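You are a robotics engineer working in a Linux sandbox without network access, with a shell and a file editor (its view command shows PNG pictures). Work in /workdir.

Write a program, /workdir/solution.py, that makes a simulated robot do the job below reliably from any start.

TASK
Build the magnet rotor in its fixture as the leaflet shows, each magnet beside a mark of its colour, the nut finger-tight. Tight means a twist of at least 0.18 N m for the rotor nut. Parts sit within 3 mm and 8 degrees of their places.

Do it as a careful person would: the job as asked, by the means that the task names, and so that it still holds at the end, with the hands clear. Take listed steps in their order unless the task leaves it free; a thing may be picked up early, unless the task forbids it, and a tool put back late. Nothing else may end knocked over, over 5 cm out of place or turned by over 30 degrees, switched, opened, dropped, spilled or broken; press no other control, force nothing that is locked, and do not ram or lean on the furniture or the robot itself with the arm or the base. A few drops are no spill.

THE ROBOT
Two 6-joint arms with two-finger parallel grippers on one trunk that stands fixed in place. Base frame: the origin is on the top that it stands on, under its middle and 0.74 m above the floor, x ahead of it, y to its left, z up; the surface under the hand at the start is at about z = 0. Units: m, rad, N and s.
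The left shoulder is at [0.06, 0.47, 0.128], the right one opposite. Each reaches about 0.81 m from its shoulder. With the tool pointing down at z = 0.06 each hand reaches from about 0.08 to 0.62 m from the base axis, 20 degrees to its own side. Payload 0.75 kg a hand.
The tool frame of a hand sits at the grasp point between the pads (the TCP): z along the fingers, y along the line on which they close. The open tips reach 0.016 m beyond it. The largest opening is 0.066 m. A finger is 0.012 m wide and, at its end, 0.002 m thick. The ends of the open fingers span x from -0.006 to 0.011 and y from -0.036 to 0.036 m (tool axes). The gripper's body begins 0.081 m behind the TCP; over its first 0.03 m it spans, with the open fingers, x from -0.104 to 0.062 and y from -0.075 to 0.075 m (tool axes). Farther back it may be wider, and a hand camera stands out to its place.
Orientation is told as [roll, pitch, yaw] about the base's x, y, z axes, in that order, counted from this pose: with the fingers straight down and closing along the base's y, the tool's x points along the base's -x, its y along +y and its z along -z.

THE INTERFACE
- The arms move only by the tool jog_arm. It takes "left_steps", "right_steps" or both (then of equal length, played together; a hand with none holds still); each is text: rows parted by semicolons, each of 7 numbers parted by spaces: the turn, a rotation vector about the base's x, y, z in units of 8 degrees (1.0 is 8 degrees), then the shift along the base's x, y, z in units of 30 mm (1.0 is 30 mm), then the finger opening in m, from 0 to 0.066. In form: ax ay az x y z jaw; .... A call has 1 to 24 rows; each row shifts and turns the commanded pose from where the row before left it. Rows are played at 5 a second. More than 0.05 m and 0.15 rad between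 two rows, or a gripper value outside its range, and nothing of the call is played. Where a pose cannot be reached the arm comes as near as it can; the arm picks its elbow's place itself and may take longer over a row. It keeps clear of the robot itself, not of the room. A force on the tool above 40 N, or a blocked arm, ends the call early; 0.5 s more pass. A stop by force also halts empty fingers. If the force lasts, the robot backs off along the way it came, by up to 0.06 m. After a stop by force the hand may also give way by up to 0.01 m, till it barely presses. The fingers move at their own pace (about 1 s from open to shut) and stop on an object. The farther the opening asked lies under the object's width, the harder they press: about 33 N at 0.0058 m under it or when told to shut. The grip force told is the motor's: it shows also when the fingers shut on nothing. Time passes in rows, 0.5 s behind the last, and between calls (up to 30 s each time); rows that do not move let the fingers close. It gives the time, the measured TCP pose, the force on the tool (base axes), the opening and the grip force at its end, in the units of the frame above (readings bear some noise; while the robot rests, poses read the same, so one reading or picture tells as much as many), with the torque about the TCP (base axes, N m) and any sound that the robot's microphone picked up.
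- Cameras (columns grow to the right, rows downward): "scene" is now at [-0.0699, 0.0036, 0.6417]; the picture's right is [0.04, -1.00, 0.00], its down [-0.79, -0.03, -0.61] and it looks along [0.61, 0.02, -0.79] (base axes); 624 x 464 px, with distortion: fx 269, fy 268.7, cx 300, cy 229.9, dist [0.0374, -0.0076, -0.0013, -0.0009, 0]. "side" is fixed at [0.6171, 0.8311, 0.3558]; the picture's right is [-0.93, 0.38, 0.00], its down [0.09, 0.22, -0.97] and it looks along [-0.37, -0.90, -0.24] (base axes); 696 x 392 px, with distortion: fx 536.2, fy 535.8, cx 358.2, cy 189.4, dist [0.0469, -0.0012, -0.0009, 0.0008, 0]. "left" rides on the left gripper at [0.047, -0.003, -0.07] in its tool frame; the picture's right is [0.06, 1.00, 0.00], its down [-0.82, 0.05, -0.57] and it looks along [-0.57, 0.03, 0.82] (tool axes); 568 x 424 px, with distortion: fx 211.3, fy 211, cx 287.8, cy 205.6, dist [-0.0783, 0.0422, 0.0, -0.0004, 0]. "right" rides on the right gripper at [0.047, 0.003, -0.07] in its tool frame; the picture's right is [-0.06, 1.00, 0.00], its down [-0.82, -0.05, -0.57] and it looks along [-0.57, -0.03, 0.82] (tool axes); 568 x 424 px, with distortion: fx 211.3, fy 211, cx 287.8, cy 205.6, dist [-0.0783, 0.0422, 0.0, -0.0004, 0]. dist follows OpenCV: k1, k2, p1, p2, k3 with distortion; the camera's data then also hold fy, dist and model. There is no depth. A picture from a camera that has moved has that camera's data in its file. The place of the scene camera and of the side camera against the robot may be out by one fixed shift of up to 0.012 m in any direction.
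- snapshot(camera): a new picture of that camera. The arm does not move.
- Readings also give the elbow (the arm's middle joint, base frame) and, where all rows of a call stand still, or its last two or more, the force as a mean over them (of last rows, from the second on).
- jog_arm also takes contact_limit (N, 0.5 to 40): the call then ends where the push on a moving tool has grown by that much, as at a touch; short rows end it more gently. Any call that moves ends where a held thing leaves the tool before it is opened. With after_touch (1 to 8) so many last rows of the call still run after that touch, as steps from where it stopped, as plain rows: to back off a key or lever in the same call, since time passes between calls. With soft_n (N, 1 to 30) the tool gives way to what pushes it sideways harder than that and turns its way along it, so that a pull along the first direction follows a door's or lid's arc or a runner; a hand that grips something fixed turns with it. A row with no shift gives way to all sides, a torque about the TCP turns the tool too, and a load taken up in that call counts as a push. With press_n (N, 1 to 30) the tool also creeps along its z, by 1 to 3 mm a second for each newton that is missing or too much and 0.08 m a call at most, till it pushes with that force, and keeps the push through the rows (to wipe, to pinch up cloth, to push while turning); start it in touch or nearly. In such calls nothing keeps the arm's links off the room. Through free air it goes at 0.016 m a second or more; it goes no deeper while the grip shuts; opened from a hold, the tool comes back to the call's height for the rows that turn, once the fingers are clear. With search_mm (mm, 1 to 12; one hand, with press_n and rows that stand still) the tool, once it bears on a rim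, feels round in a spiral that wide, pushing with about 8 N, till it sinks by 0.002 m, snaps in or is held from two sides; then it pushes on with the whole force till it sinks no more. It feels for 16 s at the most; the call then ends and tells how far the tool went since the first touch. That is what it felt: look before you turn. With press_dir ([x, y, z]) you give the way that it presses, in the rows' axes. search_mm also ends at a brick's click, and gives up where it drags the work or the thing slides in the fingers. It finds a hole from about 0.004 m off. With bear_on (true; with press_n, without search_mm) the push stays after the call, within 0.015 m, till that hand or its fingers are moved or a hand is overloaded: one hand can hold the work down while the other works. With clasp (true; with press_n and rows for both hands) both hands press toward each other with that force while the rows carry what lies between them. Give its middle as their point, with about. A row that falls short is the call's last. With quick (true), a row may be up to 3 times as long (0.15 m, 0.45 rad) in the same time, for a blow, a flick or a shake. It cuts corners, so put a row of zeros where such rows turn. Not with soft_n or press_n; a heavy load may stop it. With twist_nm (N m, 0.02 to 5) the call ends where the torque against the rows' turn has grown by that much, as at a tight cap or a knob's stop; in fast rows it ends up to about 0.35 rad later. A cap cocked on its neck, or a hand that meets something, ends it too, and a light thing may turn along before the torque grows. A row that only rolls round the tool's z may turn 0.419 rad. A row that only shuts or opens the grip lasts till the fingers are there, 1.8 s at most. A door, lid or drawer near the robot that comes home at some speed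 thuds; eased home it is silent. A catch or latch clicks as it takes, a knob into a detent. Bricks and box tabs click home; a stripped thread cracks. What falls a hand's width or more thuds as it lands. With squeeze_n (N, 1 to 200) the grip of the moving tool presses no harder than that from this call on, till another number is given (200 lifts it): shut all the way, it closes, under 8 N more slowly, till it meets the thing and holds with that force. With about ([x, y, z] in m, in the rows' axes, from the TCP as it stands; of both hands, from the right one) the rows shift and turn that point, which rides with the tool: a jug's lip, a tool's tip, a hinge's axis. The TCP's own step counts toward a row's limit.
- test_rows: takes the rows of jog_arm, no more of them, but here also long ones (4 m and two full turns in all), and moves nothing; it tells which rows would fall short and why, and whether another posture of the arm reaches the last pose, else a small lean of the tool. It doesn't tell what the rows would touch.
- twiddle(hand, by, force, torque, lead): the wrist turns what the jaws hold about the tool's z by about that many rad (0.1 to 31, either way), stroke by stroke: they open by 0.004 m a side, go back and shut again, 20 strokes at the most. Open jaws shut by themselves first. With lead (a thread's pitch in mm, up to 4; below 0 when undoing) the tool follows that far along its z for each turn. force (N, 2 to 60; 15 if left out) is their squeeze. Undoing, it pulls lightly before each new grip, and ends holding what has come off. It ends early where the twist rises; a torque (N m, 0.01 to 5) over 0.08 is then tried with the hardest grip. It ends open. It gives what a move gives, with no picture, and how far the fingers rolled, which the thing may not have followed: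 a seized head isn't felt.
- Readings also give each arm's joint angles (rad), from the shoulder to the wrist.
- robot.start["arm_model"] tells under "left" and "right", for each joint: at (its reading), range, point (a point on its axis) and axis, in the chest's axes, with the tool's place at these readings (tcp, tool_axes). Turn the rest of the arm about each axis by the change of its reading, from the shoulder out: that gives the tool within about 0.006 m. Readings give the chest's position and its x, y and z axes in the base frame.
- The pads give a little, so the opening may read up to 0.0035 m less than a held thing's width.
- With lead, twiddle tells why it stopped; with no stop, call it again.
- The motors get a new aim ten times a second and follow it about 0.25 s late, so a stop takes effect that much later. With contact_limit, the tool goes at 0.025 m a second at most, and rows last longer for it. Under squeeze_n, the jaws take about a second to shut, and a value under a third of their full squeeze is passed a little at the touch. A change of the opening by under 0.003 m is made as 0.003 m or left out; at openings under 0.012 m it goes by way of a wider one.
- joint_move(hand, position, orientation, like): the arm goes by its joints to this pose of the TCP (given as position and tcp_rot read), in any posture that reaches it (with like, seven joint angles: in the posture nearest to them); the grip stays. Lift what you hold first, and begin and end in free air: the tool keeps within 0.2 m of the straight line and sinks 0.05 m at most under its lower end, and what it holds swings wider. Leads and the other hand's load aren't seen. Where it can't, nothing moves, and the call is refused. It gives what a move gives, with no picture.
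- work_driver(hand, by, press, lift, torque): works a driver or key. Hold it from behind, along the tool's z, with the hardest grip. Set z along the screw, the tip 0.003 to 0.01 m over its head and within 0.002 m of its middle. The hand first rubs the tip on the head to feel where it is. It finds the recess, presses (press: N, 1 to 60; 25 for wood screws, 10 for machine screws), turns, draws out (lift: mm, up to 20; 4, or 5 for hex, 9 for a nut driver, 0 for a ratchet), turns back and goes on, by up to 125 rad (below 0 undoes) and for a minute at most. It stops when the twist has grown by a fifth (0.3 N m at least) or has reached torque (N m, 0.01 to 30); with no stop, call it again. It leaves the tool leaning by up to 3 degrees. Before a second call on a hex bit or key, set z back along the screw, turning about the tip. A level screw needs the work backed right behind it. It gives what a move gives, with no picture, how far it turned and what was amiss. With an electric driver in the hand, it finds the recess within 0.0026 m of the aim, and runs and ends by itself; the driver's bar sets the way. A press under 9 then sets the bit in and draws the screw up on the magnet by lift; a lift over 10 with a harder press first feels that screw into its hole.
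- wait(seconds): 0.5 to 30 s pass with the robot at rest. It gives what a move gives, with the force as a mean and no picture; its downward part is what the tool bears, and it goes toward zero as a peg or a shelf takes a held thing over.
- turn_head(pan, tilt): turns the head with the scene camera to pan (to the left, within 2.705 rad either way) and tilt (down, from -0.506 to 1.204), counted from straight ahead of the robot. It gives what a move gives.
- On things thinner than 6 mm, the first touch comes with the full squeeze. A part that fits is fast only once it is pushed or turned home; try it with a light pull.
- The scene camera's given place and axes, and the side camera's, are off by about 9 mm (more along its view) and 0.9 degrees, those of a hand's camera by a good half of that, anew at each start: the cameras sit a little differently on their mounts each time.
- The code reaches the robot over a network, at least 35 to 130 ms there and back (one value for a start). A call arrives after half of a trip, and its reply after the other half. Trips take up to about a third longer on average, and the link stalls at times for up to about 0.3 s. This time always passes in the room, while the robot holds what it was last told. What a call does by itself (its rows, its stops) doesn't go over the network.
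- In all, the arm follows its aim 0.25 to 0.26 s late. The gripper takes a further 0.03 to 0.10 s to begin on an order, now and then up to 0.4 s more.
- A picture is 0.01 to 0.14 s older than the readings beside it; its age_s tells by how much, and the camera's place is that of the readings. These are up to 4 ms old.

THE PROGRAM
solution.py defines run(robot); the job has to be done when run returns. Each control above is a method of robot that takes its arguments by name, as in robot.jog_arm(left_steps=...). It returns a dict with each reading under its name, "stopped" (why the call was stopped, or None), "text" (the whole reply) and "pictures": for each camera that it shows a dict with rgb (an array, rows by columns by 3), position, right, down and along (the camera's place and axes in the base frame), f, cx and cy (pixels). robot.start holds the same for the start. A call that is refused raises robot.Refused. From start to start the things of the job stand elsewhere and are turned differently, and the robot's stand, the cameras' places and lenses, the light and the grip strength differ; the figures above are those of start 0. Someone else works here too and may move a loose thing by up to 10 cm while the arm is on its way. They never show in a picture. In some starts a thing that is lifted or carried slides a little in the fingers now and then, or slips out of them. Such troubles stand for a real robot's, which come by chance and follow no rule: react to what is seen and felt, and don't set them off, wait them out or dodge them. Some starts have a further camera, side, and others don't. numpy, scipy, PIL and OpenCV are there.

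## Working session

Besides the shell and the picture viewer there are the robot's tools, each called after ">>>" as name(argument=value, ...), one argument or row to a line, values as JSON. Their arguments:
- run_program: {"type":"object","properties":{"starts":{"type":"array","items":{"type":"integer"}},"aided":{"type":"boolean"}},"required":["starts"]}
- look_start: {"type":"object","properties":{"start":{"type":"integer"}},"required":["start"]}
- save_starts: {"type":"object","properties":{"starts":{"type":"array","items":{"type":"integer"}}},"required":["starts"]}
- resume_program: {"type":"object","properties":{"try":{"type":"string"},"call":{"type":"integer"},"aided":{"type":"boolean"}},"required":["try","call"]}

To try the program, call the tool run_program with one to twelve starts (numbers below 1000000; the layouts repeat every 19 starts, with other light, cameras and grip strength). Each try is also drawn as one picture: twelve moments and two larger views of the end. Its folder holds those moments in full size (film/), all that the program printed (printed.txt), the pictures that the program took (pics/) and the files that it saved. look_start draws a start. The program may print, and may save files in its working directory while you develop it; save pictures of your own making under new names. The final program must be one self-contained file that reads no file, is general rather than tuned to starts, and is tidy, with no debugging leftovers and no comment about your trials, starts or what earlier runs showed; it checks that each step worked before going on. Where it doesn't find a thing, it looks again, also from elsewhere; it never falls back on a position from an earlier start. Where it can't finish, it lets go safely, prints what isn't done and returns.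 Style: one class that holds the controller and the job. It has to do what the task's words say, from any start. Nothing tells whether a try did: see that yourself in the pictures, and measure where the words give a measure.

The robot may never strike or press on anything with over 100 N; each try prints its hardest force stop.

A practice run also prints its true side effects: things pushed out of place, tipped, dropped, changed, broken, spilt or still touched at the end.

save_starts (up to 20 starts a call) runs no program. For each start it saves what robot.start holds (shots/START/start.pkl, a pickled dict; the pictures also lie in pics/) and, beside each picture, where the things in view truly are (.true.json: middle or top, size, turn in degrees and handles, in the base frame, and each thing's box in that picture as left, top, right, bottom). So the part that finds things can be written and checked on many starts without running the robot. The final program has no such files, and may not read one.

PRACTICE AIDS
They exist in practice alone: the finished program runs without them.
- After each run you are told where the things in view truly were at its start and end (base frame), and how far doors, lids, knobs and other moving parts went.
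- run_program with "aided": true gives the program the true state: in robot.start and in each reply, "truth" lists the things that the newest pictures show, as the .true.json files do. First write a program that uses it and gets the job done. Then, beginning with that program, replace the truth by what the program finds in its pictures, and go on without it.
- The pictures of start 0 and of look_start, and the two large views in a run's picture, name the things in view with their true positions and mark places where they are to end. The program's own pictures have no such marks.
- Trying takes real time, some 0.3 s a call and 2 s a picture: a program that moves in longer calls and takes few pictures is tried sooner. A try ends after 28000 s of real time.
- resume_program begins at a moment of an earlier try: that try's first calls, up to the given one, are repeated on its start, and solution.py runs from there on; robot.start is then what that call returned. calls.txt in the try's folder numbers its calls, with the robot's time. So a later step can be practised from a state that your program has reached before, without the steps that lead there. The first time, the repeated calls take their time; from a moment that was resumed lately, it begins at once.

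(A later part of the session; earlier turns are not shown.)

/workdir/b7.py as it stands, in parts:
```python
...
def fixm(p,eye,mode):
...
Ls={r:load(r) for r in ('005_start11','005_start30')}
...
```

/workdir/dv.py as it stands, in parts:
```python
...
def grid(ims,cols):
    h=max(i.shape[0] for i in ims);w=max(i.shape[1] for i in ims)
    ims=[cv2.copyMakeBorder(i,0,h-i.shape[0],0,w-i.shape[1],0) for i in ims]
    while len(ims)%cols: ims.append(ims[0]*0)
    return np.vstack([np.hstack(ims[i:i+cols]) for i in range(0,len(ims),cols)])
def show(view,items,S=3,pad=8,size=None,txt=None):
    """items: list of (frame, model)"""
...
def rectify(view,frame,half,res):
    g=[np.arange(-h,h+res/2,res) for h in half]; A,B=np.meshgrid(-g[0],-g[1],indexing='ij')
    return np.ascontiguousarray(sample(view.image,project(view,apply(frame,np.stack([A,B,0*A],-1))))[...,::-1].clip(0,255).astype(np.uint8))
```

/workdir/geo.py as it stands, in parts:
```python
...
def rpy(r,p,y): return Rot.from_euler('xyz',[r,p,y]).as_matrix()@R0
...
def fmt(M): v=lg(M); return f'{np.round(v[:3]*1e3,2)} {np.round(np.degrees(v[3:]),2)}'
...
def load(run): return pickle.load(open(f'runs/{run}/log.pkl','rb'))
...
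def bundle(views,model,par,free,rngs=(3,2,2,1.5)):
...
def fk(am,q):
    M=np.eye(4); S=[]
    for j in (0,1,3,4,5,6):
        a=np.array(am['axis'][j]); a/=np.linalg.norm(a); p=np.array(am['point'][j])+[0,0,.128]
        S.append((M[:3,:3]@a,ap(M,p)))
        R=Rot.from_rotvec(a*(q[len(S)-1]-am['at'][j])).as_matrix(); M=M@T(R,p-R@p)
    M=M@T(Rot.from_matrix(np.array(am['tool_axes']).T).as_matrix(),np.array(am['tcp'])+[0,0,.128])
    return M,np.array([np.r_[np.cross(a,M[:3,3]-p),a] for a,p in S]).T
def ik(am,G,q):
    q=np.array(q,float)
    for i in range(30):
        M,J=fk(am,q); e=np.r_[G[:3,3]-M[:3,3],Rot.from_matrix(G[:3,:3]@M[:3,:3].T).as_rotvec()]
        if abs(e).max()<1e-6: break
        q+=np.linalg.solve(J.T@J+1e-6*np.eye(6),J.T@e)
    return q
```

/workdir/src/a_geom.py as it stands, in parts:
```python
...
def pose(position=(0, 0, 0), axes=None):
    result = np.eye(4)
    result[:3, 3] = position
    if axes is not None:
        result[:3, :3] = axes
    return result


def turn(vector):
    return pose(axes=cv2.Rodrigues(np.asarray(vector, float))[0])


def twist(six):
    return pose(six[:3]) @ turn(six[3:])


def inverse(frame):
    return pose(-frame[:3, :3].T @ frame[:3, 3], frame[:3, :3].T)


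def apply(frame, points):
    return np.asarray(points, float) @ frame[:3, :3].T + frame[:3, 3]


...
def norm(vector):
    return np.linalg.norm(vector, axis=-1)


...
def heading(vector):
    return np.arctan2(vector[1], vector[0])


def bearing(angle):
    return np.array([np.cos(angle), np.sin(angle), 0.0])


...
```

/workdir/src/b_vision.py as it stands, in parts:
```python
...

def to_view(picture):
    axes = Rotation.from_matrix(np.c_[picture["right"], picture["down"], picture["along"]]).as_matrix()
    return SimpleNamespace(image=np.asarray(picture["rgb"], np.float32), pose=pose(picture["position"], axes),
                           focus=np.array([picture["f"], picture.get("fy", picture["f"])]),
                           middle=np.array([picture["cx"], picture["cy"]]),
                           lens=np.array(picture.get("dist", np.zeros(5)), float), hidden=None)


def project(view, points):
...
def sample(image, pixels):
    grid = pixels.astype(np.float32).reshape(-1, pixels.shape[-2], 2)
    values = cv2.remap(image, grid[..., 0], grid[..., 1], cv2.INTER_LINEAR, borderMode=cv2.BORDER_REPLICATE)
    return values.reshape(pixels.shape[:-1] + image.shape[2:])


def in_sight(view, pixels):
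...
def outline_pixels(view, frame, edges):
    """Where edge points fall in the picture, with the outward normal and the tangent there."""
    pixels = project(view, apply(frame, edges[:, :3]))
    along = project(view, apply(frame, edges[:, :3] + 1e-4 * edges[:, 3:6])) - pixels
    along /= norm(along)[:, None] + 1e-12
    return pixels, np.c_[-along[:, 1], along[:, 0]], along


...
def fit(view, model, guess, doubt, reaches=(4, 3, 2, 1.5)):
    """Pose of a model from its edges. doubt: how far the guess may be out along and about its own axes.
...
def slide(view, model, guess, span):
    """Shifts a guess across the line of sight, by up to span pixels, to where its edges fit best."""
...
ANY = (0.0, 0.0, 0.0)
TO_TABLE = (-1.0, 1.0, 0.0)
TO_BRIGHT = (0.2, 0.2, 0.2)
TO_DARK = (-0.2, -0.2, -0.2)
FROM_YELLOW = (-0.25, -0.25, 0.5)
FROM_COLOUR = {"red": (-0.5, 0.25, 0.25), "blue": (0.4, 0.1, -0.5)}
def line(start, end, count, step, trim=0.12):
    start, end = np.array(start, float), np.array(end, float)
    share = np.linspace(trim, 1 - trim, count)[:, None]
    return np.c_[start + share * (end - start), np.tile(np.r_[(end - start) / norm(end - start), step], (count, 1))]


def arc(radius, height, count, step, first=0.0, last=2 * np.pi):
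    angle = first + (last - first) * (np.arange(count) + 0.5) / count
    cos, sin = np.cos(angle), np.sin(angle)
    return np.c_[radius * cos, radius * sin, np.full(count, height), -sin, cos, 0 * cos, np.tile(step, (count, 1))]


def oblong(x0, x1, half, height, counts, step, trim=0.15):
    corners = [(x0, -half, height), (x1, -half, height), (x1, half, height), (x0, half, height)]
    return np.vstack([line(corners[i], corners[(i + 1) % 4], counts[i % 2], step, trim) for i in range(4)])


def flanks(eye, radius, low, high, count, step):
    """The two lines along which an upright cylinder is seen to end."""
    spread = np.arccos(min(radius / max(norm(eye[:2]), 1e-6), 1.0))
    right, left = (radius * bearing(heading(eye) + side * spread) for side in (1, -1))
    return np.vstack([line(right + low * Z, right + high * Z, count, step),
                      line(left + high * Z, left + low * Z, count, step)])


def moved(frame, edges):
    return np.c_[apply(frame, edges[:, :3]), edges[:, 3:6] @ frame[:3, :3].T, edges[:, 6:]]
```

View /workdir/v/a.png

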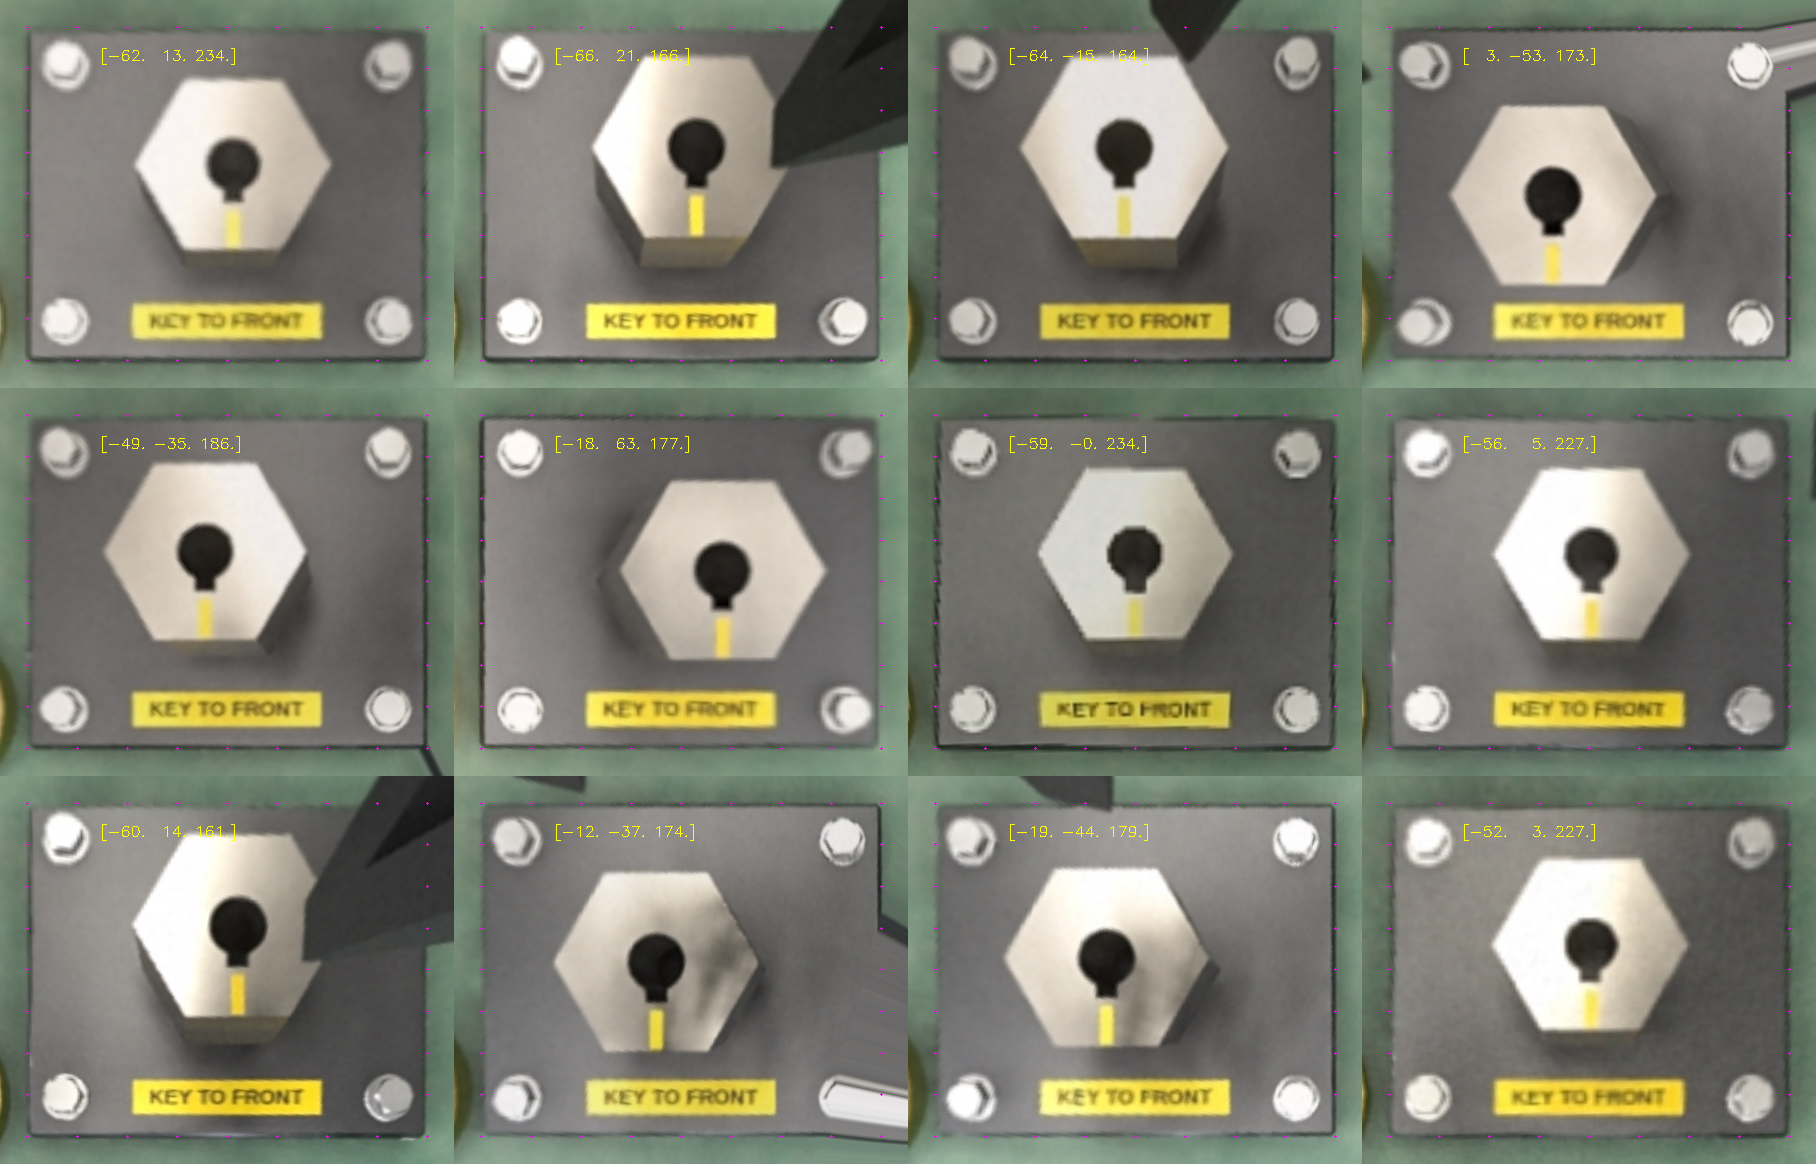

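```bash
cd /workdir && cat > b9.py <<'E'
exec(open('b7.py').read().split('res=[]')[0])
import geo
from scipy.optimize import least_squares
ms,gs,par=pickle.load(open('b8.pkl','rb'))
old=trace
def trace2(view, frame, edges, reach):
    pixels, out, along = outline_pixels(view, frame, edges)
    steps = np.arange(-reach - 2, reach + 2.1, 0.5)
    strip = (pixels[:, None, None] + steps[:, None, None] * out[:, None, None] + np.array([-1.5, -0.5, 0.5, 1.5])[:, None] * along[:, None, None])
    profile = sample(view.image, strip).mean(2)
    change = profile[:, 2*HW:] - profile[:, :-2*HW]; change=change[:,3-HW:change.shape[1]-(3-HW)]
    slope = np.where(edges[:, 6:].any(1)[:, None], (change * edges[:, None, 6:]).sum(-1), 0.4 * norm(change))
    steps = steps[4:-4]
    peaks = (slope[:, 1:-1] >= slope[:, 2:]) & (slope[:, 1:-1] > slope[:, :-2]) & (slope[:,1:-1] > 3)
    merit = peaks * np.sqrt(np.abs(slope[:,1:-1])) * np.exp(-0.5 * (steps / reach) ** 2)
    best, rows = merit.argmax(1), np.arange(len(edges))
    before, at, after = (slope[rows, best + i] for i in range(3))
    offset = steps[best] + 0.25 * (before - after) / np.minimum(before - 2 * at + after, -1e-6) * (merit.max(1) > 0)
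    visible = in_sight(view, pixels)
    return pixels + offset[:, None] * out, out, visible & (merit.max(1) > 0), visible
def evaluate(views):
    out=[]
    for r in Ls:
      am=pickle.load(open(f'runs/{r}/start.pkl','rb'))['arm_model']
      for h in ('right','left'):
        ids=[i for i,m in enumerate(ms) if m[0]==r and m[3]==h]; Q=[];Mo=[];C=[]
        for i in ids:
            rd=Ls[r][ms[i][1]][3]; Tt=pose(rd[h+'_position'],geo.rpy(*rd[h+'_tcp_rot'])); q=geo.ik(am[h],Tt,np.delete(rd[h+'_joint angles'],2)); Q.append(q)
            Mo.append(inverse(geo.fk(am[h],q)[0])@views[i][0].pose); C.append(inverse(views[i][0].pose)@views[i][1]@pose([0,0,.036]))
        def f(x):
            return np.array([gap(twist(x[12:]),geo.fk(am[h],q+x[:6])[0]@m@twist(x[6:12])@c) for q,m,c in zip(Q,Mo,C)])
        s=least_squares(lambda x:np.r_[(f(x)/np.r_[[.0005]*3,[.005]*3]).ravel(),x[:6]/.03,x[6:9]/.005,x[9:12]/.01],np.r_[np.zeros(12),.26,-.05,.036,0,0,0])
        e=f(s.x); out.append(np.r_[e[:,:3].std(0)*1e3,e[:,3:].std(0)/DEG])
        if VERB: print(r,h,(s.x[:6]/DEG).round(1),fmt(twist(s.x[6:12])),fmt(twist(s.x[12:])))
    print(np.round(out,2).tolist())
raw=[v.image.copy() for v in V]; VERB=False
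for gam,tr,HW,mode in ((1,old,0,(0,0)),(1,trace2,2,(0,0)),(2.2,trace2,2,(0,0)),(1,trace2,2,(2,0)),(1,trace2,3,(2,0)),(2.2,trace2,2,(2,0)),(1,trace2,2,(1,0))):
    trace=tr
    for v,r in zip(V,raw): v.image=(r/150)**gam*150
    views=[[v,g] for v,g in zip(V,gs)]; p=dict(par); p['D']=.0495;p['W']=.0595; print(gam,tr.__name__,HW,mode)
    bundle(views,lambda p,e:fixm(p,e,mode),p,[k for k in par if k not in('af','zl')],(2,1.5,1.5)); VERB=mode==(1,0); evaluate(views)
E
python b9.py
```

```text
1 trace 0 (0, 0)
med 0.059 {'D': 49.5, 'W': 59.5, 'z0': -0.39, 'zt': 7.26, 'lx0': -43.43, 'lx1': -33.13, 'ly': 28.32, 'zl': 8.0, 'af': 22.31, 'h': 35.88, 'r': 7.01, 'sx0': -22.25, 'sx1': -12.03, 'sw': 1.59}
[[0.12, 0.14, 0.19, 0.08, 0.12, 0.05], [0.15, 0.22, 0.23, 0.23, 0.14, 0.14], [0.14, 0.11, 0.19, 0.11, 0.11, 0.07], [0.15, 0.15, 0.24, 0.2, 0.18, 0.1]]
1 trace2 2 (0, 0)
med 0.059 {'D': 49.5, 'W': 59.5, 'z0': -0.39, 'zt': 7.26, 'lx0': -43.43, 'lx1': -33.13, 'ly': 28.32, 'zl': 8.0, 'af': 22.31, 'h': 35.88, 'r': 7.01, 'sx0': -22.25, 'sx1': -12.03, 'sw': 1.59}
[[0.12, 0.14, 0.19, 0.08, 0.12, 0.05], [0.15, 0.22, 0.23, 0.23, 0.14, 0.14], [0.14, 0.11, 0.19, 0.11, 0.11, 0.07], [0.15, 0.15, 0.24, 0.2, 0.18, 0.1]]
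2.2 trace2 2 (0, 0)
med 0.056 {'D': 49.5, 'W': 59.5, 'z0': -0.39, 'zt': 7.26, 'lx0': -43.47, 'lx1': -33.36, 'ly': 28.33, 'zl': 8.0, 'af': 22.31, 'h': 36.03, 'r': 7.26, 'sx0': -22.22, 'sx1': -12.04, 'sw': 1.67}
[[0.14, 0.17, 0.28, 0.06, 0.11, 0.06], [0.16, 0.22, 0.34, 0.18, 0.13, 0.15], [0.14, 0.14, 0.23, 0.08, 0.11, 0.07], [0.15, 0.14, 0.3, 0.18, 0.12, 0.12]]
1 trace2 2 (2, 0)
med 0.118 {'D': 49.93, 'W': 59.75, 'z0': -0.32, 'zt': 7.45, 'lx0': -43.12, 'lx1': -32.85, 'ly': 28.19, 'zl': 8.0, 'af': 22.31, 'h': 35.91, 'r': 7.01, 'sx0': -22.24, 'sx1': -12.02, 'sw': 1.59}
[[0.26, 0.29, 0.87, 0.45, 0.38, 0.09], [0.23, 0.26, 0.76, 0.6, 0.26, 0.13], [0.2, 0.18, 0.64, 0.45, 0.34, 0.16], [0.21, 0.16, 0.62, 0.31, 0.23, 0.14]]
1 trace2 3 (2, 0)
med 0.118 {'D': 49.93, 'W': 59.75, 'z0': -0.32, 'zt': 7.45, 'lx0': -43.12, 'lx1': -32.85, 'ly': 28.19, 'zl': 8.0, 'af': 22.31, 'h': 35.91, 'r': 7.01, 'sx0': -22.24, 'sx1': -12.02, 'sw': 1.59}
[[0.26, 0.29, 0.87, 0.45, 0.38, 0.09], [0.23, 0.26, 0.76, 0.6, 0.26, 0.13], [0.2, 0.18, 0.64, 0.45, 0.34, 0.16], [0.21, 0.16, 0.62, 0.31, 0.23, 0.14]]
2.2 trace2 2 (2, 0)
med 0.077 {'D': 50.68, 'W': 60.67, 'z0': 1.47, 'zt': 6.79, 'lx0': -43.5, 'lx1': -33.38, 'ly': 28.33, 'zl': 8.0, 'af': 22.31, 'h': 36.01, 'r': 7.26, 'sx0': -22.21, 'sx1': -12.04, 'sw': 1.67}
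[[0.24, 0.17, 0.46, 0.24, 0.19, 0.05], [0.14, 0.21, 0.18, 0.09, 0.09, 0.06], [0.16, 0.14, 0.19, 0.1, 0.1, 0.06], [0.23, 0.15, 0.78, 0.36, 0.26, 0.11]]
1 trace2 2 (1, 0)
med 0.115 {'D': 49.85, 'W': 59.61, 'z0': -0.39, 'zt': 7.65, 'lx0': -43.09, 'lx1': -32.82, 'ly': 28.16, 'zl': 8.0, 'af': 22.31, 'h': 35.78, 'r': 7.01, 'sx0': -22.24, 'sx1': -12.04, 'sw': 1.59}
005_start11 right [ 0.  -1.6 -0.1  1.  -1.6  1.3] [ 2.1   1.71 -3.33] [0.12 0.67 0.63] [265.67 -48.96  51.58] [1.08 0.45 0.64]
005_start11 left [ 0.  -1.  -0.5  0.4  1.6 -1.1] [-0.37 -2.97 -4.97] [0.04 0.1  0.22] [255.32 -52.8   48.4 ] [-1.27  0.59  0.4 ]
005_start30 right [ 0.  -1.5 -0.7  1.1 -1.4  1.1] [-4.88  5.    3.63] [-0.47 -0.32  0.  ] [266.13 -47.26  54.71] [1.14 0.3  0.39]
005_start30 left [ 0.  -0.4 -0.1  0.   1.5 -0.9] [1.81 0.55 2.76] [0.58 0.23 0.27] [256.17 -49.39  40.11] [-0.27  0.69  0.27]
[[0.24, 0.27, 0.81, 0.45, 0.35, 0.09], [0.23, 0.23, 0.69, 0.6, 0.26, 0.16], [0.2, 0.18, 0.62, 0.47, 0.34, 0.16], [0.23, 0.17, 0.65, 0.41, 0.35, 0.12]]
```

```bash
cd /workdir && sed -i 's/^    trace=tr$/    import dv; dv.trace=tr/' b9.py && python b9.py 2>&1 | grep -v ^005
```

```text
1 trace 0 (0, 0)
med 0.059 {'D': 49.5, 'W': 59.5, 'z0': -0.39, 'zt': 7.26, 'lx0': -43.43, 'lx1': -33.13, 'ly': 28.32, 'zl': 8.0, 'af': 22.31, 'h': 35.88, 'r': 7.01, 'sx0': -22.25, 'sx1': -12.03, 'sw': 1.59}
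[[0.12, 0.14, 0.19, 0.08, 0.12, 0.05], [0.15, 0.22, 0.23, 0.23, 0.14, 0.14], [0.14, 0.11, 0.19, 0.11, 0.11, 0.07], [0.15, 0.15, 0.24, 0.2, 0.18, 0.1]]
1 trace2 2 (0, 0)
med 0.06 {'D': 49.5, 'W': 59.5, 'z0': -0.39, 'zt': 7.26, 'lx0': -43.45, 'lx1': -33.13, 'ly': 28.35, 'zl': 8.0, 'af': 22.31, 'h': 36.05, 'r': 6.99, 'sx0': -21.8, 'sx1': -12.02, 'sw': 1.59}
[[0.11, 0.13, 0.19, 0.1, 0.11, 0.05], [0.14, 0.21, 0.24, 0.2, 0.13, 0.12], [0.14, 0.11, 0.22, 0.07, 0.11, 0.08], [0.15, 0.17, 0.2, 0.16, 0.16, 0.1]]
2.2 trace2 2 (0, 0)
med 0.054 {'D': 49.5, 'W': 59.5, 'z0': -0.39, 'zt': 7.26, 'lx0': -43.43, 'lx1': -33.36, 'ly': 28.27, 'zl': 8.0, 'af': 22.31, 'h': 36.04, 'r': 7.23, 'sx0': -21.98, 'sx1': -11.96, 'sw': 1.71}
[[0.13, 0.15, 0.28, 0.07, 0.07, 0.06], [0.14, 0.22, 0.31, 0.18, 0.11, 0.1], [0.14, 0.13, 0.26, 0.08, 0.1, 0.08], [0.14, 0.14, 0.3, 0.13, 0.11, 0.07]]
1 trace2 2 (2, 0)
med 0.091 {'D': 50.02, 'W': 60.11, 'z0': 3.9, 'zt': 6.33, 'lx0': -43.43, 'lx1': -33.12, 'ly': 28.33, 'zl': 8.0, 'af': 22.31, 'h': 35.96, 'r': 6.99, 'sx0': -21.79, 'sx1': -12.02, 'sw': 1.59}
[[0.12, 0.14, 0.21, 0.07, 0.07, 0.06], [0.12, 0.21, 0.23, 0.1, 0.07, 0.07], [0.13, 0.11, 0.17, 0.08, 0.08, 0.05], [0.12, 0.15, 0.23, 0.08, 0.1, 0.04]]
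1 trace2 3 (2, 0)
med 0.097 {'D': 50.0, 'W': 60.09, 'z0': 4.08, 'zt': 6.42, 'lx0': -43.44, 'lx1': -33.08, 'ly': 28.33, 'zl': 8.0, 'af': 22.31, 'h': 35.92, 'r': 6.99, 'sx0': -21.79, 'sx1': -12.0, 'sw': 1.63}
[[0.13, 0.14, 0.21, 0.06, 0.07, 0.06], [0.12, 0.22, 0.25, 0.12, 0.09, 0.06], [0.13, 0.1, 0.16, 0.06, 0.06, 0.05], [0.12, 0.15, 0.25, 0.06, 0.09, 0.06]]
2.2 trace2 2 (2, 0)
med 0.073 {'D': 50.69, 'W': 60.79, 'z0': 2.07, 'zt': 6.32, 'lx0': -43.47, 'lx1': -33.39, 'ly': 28.29, 'zl': 8.0, 'af': 22.31, 'h': 36.09, 'r': 7.23, 'sx0': -21.98, 'sx1': -11.96, 'sw': 1.71}
[[0.13, 0.15, 0.2, 0.04, 0.04, 0.04], [0.12, 0.21, 0.21, 0.08, 0.05, 0.06], [0.14, 0.13, 0.15, 0.06, 0.05, 0.06], [0.13, 0.16, 0.26, 0.06, 0.07, 0.03]]
1 trace2 2 (1, 0)
med 0.087 {'D': 49.97, 'W': 60.06, 'z0': -0.39, 'zt': 6.46, 'lx0': -43.42, 'lx1': -33.11, 'ly': 28.33, 'zl': 8.0, 'af': 22.31, 'h': 35.94, 'r': 6.99, 'sx0': -21.8, 'sx1': -12.02, 'sw': 1.59}
[[0.12, 0.13, 0.2, 0.07, 0.07, 0.06], [0.12, 0.21, 0.21, 0.1, 0.07, 0.07], [0.12, 0.11, 0.16, 0.08, 0.09, 0.05], [0.12, 0.15, 0.23, 0.09, 0.11, 0.05]]
```

```bash
cd /workdir && python - <<'E'
s=open('src/b_vision.py').read()
s=s.replace('''    return SimpleNamespace(image=np.asarray(picture["rgb"], np.float32), pose=pose(picture["position"], axes),
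''','''    image = np.asarray(picture["rgb"], np.float32)
    return SimpleNamespace(image=image, light=image ** GAMMA, pose=pose(picture["position"], axes),
''')
a=s.index("    profile = sample(view.image, strip)"); b=s.index("    best, rows =")
s=s[:a]+'''    profile = sample(view.light, strip).mean(2)
    level = (profile.mean((1, 2), keepdims=True) + 20 ** GAMMA) ** (1 - 1 / GAMMA)
    change = (profile[:, 5:-1] - profile[:, 1:-5]) / (GAMMA * level)
    slope = np.where(edges[:, 6:].any(1)[:, None], (change * edges[:, None, 6:]).sum(-1), 0.4 * norm(change))
    steps, middle = steps[4:-4], slope[:, 1:-1]
    peaks = (middle >= slope[:, 2:]) & (middle > slope[:, :-2]) & (middle > 3)
    merit = peaks * np.sqrt(np.abs(middle)) * np.exp(-0.5 * (steps / reach) ** 2)
'''+s[b:]
s=s.replace("def to_view(","GAMMA = 2.2\n\n\ndef to_view(")
open('src/b_vision.py','w').write(s)
E
cat > b10.py <<'E'
from dv import *
def fixm(p,eye):
    out=[]
    for k in range(4):
        d,w=(p['D'],p['W']) if k%2==0 else (p['W'],p['D'])
        z=p['z0'] if eye@bearing(k*np.pi/2)>d else p['zt']
        out.append(moved(turn(k*np.pi/2*Z),line((d,-w,z),(d,w,z),18,TO_TABLE,.08)))
    out.append(oblong(p['lx0'],p['lx1'],p['ly'],p['zl'],(3,16),FROM_YELLOW))
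    for k in range(6): out.append(moved(turn(k*np.pi/3*Z),line((p['af'],-.0125,p['h']),(p['af'],.0125,p['h']),8,TO_DARK)))
    out.append(arc(p['r'],p['h'],16,TO_BRIGHT,-2.4,2.4))
    out.append(oblong(p['sx0'],p['sx1'],p['sw'],p['h'],(4,1),FROM_YELLOW,.25))
    return np.vstack(out)
def corem(p,eye):
    a=heading(eye)
    out=[arc(p['R'],p['h'],48,ANY)]
    for k in range(6):
        out.append(moved(turn(k*np.pi/3*Z),oblong(p['s0'],p['s1'],p['sw'],p['h'],(3,7),TO_BRIGHT)))
        out.append(moved(turn(k*np.pi/3*Z),oblong(p['m0'],p['m1'],p['mw'],p['h'],(2,3),FROM_COLOUR['red' if k%2 else 'blue'],.25)))
    out.append(arc(p['r'],p['h'],16,TO_BRIGHT,-2.4,2.4))
    return np.vstack(out)
if __name__=='__main__':
  ms,gs,par=pickle.load(open('b8.pkl','rb'))
  Ls={r:load(r) for r in ('005_start11','005_start30')}
  par=dict(D=.05,W=.06,z0=0.,zt=.0045,lx0=-.043,lx1=-.033,ly=.028,zl=.006,af=.022,h=.034,r=.00715,sx0=-.0217,sx1=-.0118,sw=.0017)
  views=[]
  for m,g in zip(ms,gs):
    v=to_view(Ls[m[0]][m[1]][2]['pictures'][m[3]]); g,q=fit(v,lambda e:fixm(par,e),g@pose([0,0,.004]),[.01]*3+[.05]*3); views.append([v,g])
  bundle(views,fixm,par,[k for k in par if k not in('D','zl')],(2,1.5,1.5))
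  pickle.dump((ms,[g for v,g in views],par),open('b10.pkl','wb'))
  cp=dict(R=.029,h=.04,s0=.0184,s1=.0236,sw=.0091,m0=.01256,m1=.0168,mw=.00454,r=.0079); cv=[];F=[]
  for m,(v,g) in zip(ms,views):
    c=g@pose([.126,.043,0])@turn(210*DEG*Z); u=project(v,apply(c,corem(cp,Z)[:,:3]))
    if u.min()<0 or u[:,0].max()>568 or u[:,1].max()>200: continue
    c=slide(v,lambda e:corem(cp,e),c,8); c,q=fit(v,lambda e:corem(cp,e),c,[.01]*3+[.03]*3)
    if q>.7: cv.append([v,c]);F.append(g)
  for i in (2,3):
    tag,h,o,rd=load('004_start3')[i]; v=to_view(o['pictures'][h]); c=pose([.345,.145,0])@turn(88*DEG*Z)
    c=slide(v,lambda e:corem(cp,e),c,36); c,q=fit(v,lambda e:corem(cp,e),c,[.01]*3+[.06]*3,(6,4,3,2,1.5)); print(q); cv.append([v,c])
  bundle(cv,corem,cp,[k for k in cp if k not in('R','h')],(2,1.5,1.5))
  for (v,c),g in zip(cv,F): print(fmt(inverse(g)@c@pose([0,0,.04])@turn(-210*DEG*Z)))
  ims=[show(v,[(c,lambda e:corem(cp,e))],size=460) for v,c in cv[-4:]]
  # tray
  for r in Ls:
    for i in (34,35,36,37):
      tag,h,o,rd=Ls[r][i]; v=to_view(o['pictures'][h]); E=lambda e:oblong(-.0475,.0475,.066,.005,(20,20),TO_TABLE,.05)
      g=slide(v,E,pose((.225,-.26,0)),36); g,q=fit(v,E,g,[.02]*3+[.06]*3,(10,8,6,4,3,2)); print(q,fmt(g))
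      ims.append(cv2.resize(rectify(v,g@pose([0,0,.005]),(.069,.069),.0003),(460,460)))
  cv2.imwrite('v/a.png',grid(ims,4))
E
python b10.py
```

```text
med 0.073 {'D': 50.0, 'W': 59.96, 'z0': 0.12, 'zt': 4.35, 'lx0': -42.88, 'lx1': -32.94, 'ly': 27.9, 'zl': 6.0, 'af': 22.0, 'h': 33.7, 'r': 7.13, 'sx0': -21.68, 'sx1': -11.79, 'sw': 1.68}
0.9918032786885246
0.9754098360655737
med 0.068 {'R': 29.0, 'h': 40.0, 's0': 18.23, 's1': 23.83, 'sw': 9.3, 'm0': 12.57, 'm1': 16.9, 'mw': 4.58, 'r': 8.15}
0.9625 [ 227.75 -278.92   -3.27] [-1.85  0.15  2.48]
0.825 [ 227.8  -275.66   -3.52] [-2.18 -0.4   2.46]
0.55 [ 232.29 -262.26   -0.83] [-2.25  4.63  2.26]
0.8375 [ 222.35 -272.22   -1.95] [-1.25 -0.51  2.38]
0.925 [ 219.78 -266.74    0.97] [-0.95  0.3   2.11]
0.85 [ 219.88 -264.84    1.52] [-1.29  0.53  2.31]
0.475 [ 221.77 -262.27   -0.98] [-6.1   0.18  0.68]
0.9 [ 233.64 -264.31    1.71] [-1.07 -1.18  2.04]
```

View /workdir/v/a.png

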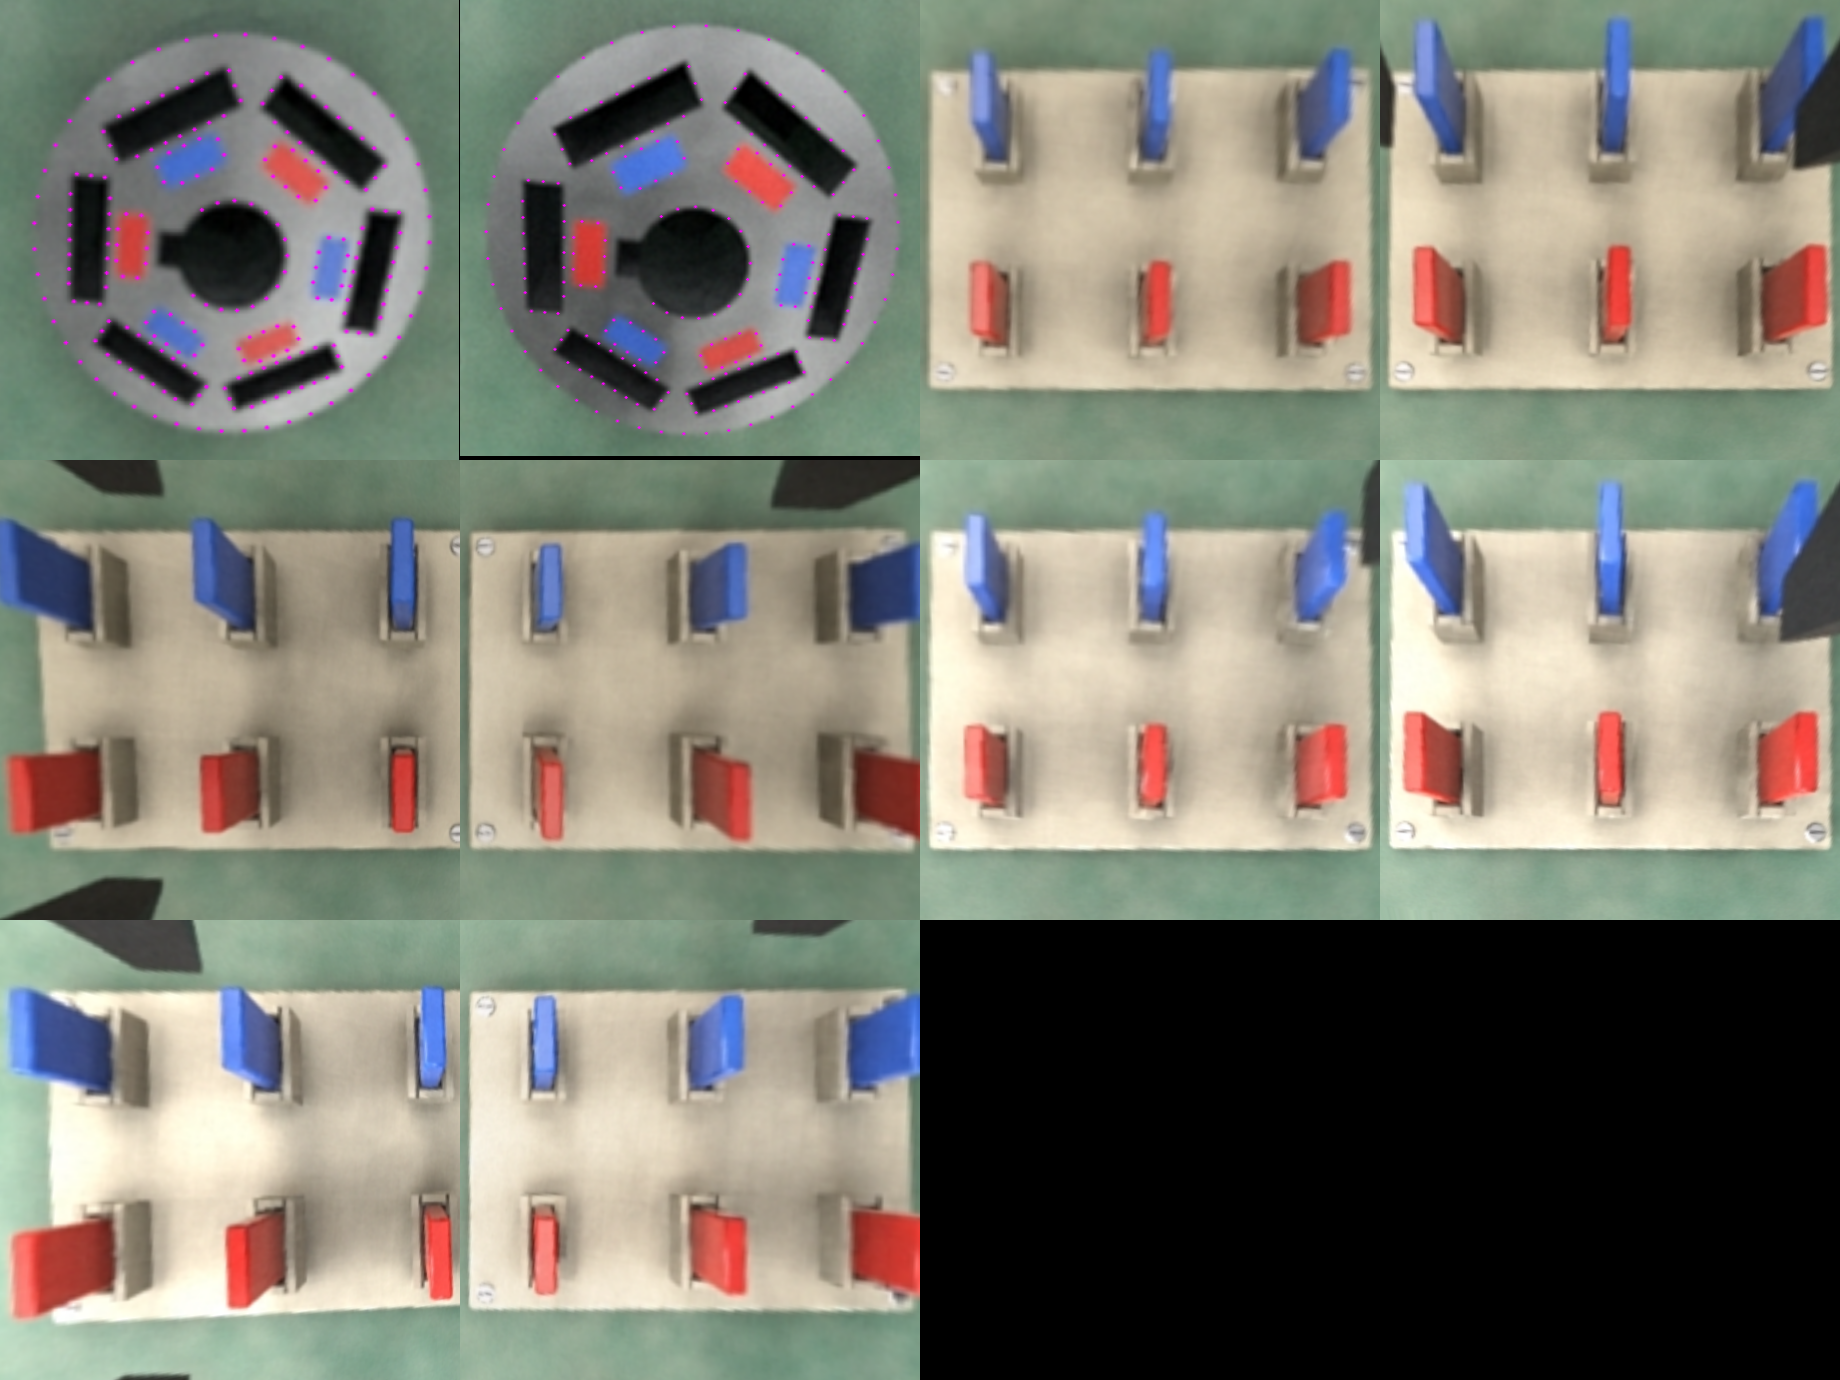

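```bash
cd /workdir && cat > b5.py <<'E'
from dv import *
def shaftm(p,eye):
    a=heading(eye); out=[arc(p['R'],p['zc'],30,TO_TABLE,a+1.2,a+2*np.pi-1.2),flanks(eye,p['rt'],.095,.106,6,ANY),flanks(eye,p['rp'],.109,.117,5,ANY),
      arc(p['rq'],p['H'],12,ANY,a-np.pi,a+np.pi),arc(p['rp'],p['zp'],8,ANY,a-1.2,a+1.2),flanks(eye,p['rb'],.06,.088,8,ANY)]
    if norm(eye[:2])>.04: out.append(arc(p['Rn'],p['zn'],16,ANY,a-.9,a+.9))
    return np.vstack(out)
par=dict(R=.028,zc=.048,rt=.0069,rp=.0059,rq=.0047,H=.12,zp=.1187,rb=.008,Rn=.0276,zn=.0485)
views=[]
for run,ids,c in (('006_start7',range(1,10),(.25,.407,0)),('004_start3',range(4,8),(.278,.014,0)),('003_start3',range(6,11),(.278,.014,0))):
    L=load(run)
    for i in ids:
        tag,h,o,rd=L[i]; v=to_view(o['pictures'][h]); best=None
        for dz in (-.008,0,.008):
            m=lambda e:arc(.028,.048,40,TO_TABLE)
            g=slide(v,m,pose(np.array(c)+[0,0,dz]),50)
            g,q=fit(v,m,g,[.01]*3+[.01,.01,.001],(6,4,3))
            for tx in (-.05,0,.05):
              for ty in (-.05,0,.05):
                g2,q=fit(v,lambda e:shaftm(par,e),g@pose([0,0,.048])@turn([tx,ty,0])@pose([0,0,-.048]),[.01]*3+[.05,.05,.001],(4,3,2,1.5))
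                if best is None or q>best[1]: best=(g2,q)
        print(run,i,round(best[1],2),fmt(best[0])); views.append([v,best[0]])
bundle(views,shaftm,par,['zc','rt','rp','rq','zp','rb','Rn','zn'],(3,2,2,1.5),doubt=[1,1,1,1,1,.001])
pickle.dump([g for v,g in views],open('b5.pkl','wb'))
cv2.imwrite('v/a.png',grid([show(v,[(g,lambda e:shaftm(par,e))],size=400) for v,g in views],9))
ims=[]
for j in (3,5,7,8,9,10,11,12):
    v,g=views[j]; e=apply(inverse(g),v.pose[:3,3]); u=bearing(heading(e))
    im=rectify(v,g@pose([0,0,.06],np.c_[Z,np.cross(u,Z),u]),(.065,.014),.000125)
    for k in range(0,121,5): cv2.line(im,(0,1000-8*k),(10+15*(k%10==0),1000-8*k),(255,0,255))
    ims.append(im)
cv2.imwrite('v/b.png',grid(ims,8))
E
python b5.py
```

```text
006_start7 1 0.72 [252.83 405.84  -1.62] [ 0.03 -3.45  0.  ]
006_start7 2 0.77 [249.86 406.19   0.4 ] [0.44 0.01 0.  ]
006_start7 3 0.67 [248.87 407.21   0.49] [ 0.59 -0.2  -0.  ]
006_start7 4 0.67 [249.63 405.67   0.96] [ 0.17 -0.28  0.  ]
006_start7 5 0.74 [251.42 405.07   1.18] [ 0.03 -0.43  0.  ]
006_start7 6 0.7 [252.89 407.07   1.02] [-0.04 -0.64 -0.  ]
006_start7 7 0.63 [252.52 408.15   1.22] [-0.02 -0.48 -0.  ]
006_start7 8 0.8 [250.57 403.84   0.66] [ 2.08  0.46 -0.04]
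006_start7 9 0.77 [253.53 407.33  -0.11] [-0.17  2.23 -0.  ]
004_start3 4 0.73 [281.87  21.92   6.58] [0.17 0.5  0.02]
004_start3 5 0.87 [276.33  23.54   6.07] [0.06 1.01 0.  ]
004_start3 6 0.71 [269.67  21.44   5.7 ] [-0.23  1.26  0.03]
004_start3 7 0.69 [268.88  15.43   3.45] [-0.11  0.38 -0.  ]
003_start3 6 0.71 [265.36  22.8   -0.38] [2.57 3.56 0.02]
003_start3 7 0.71 [266.45  22.43   1.44] [2.53 3.23 0.02]
003_start3 8 0.61 [268.79  15.96   2.1 ] [ 1.12  2.12 -0.03]
003_start3 9 0.67 [273.86  17.27   1.5 ] [1.92 1.38 0.03]
003_start3 10 0.78 [272.19  23.38   1.17] [ 2.79  2.58 -0.01]
med 0.22 {'R': 28.0, 'zc': 46.94, 'rt': 7.07, 'rp': 6.07, 'rq': 4.54, 'H': 120.0, 'zp': 118.45, 'rb': 8.06, 'Rn': 27.95, 'zn': 47.19}
```

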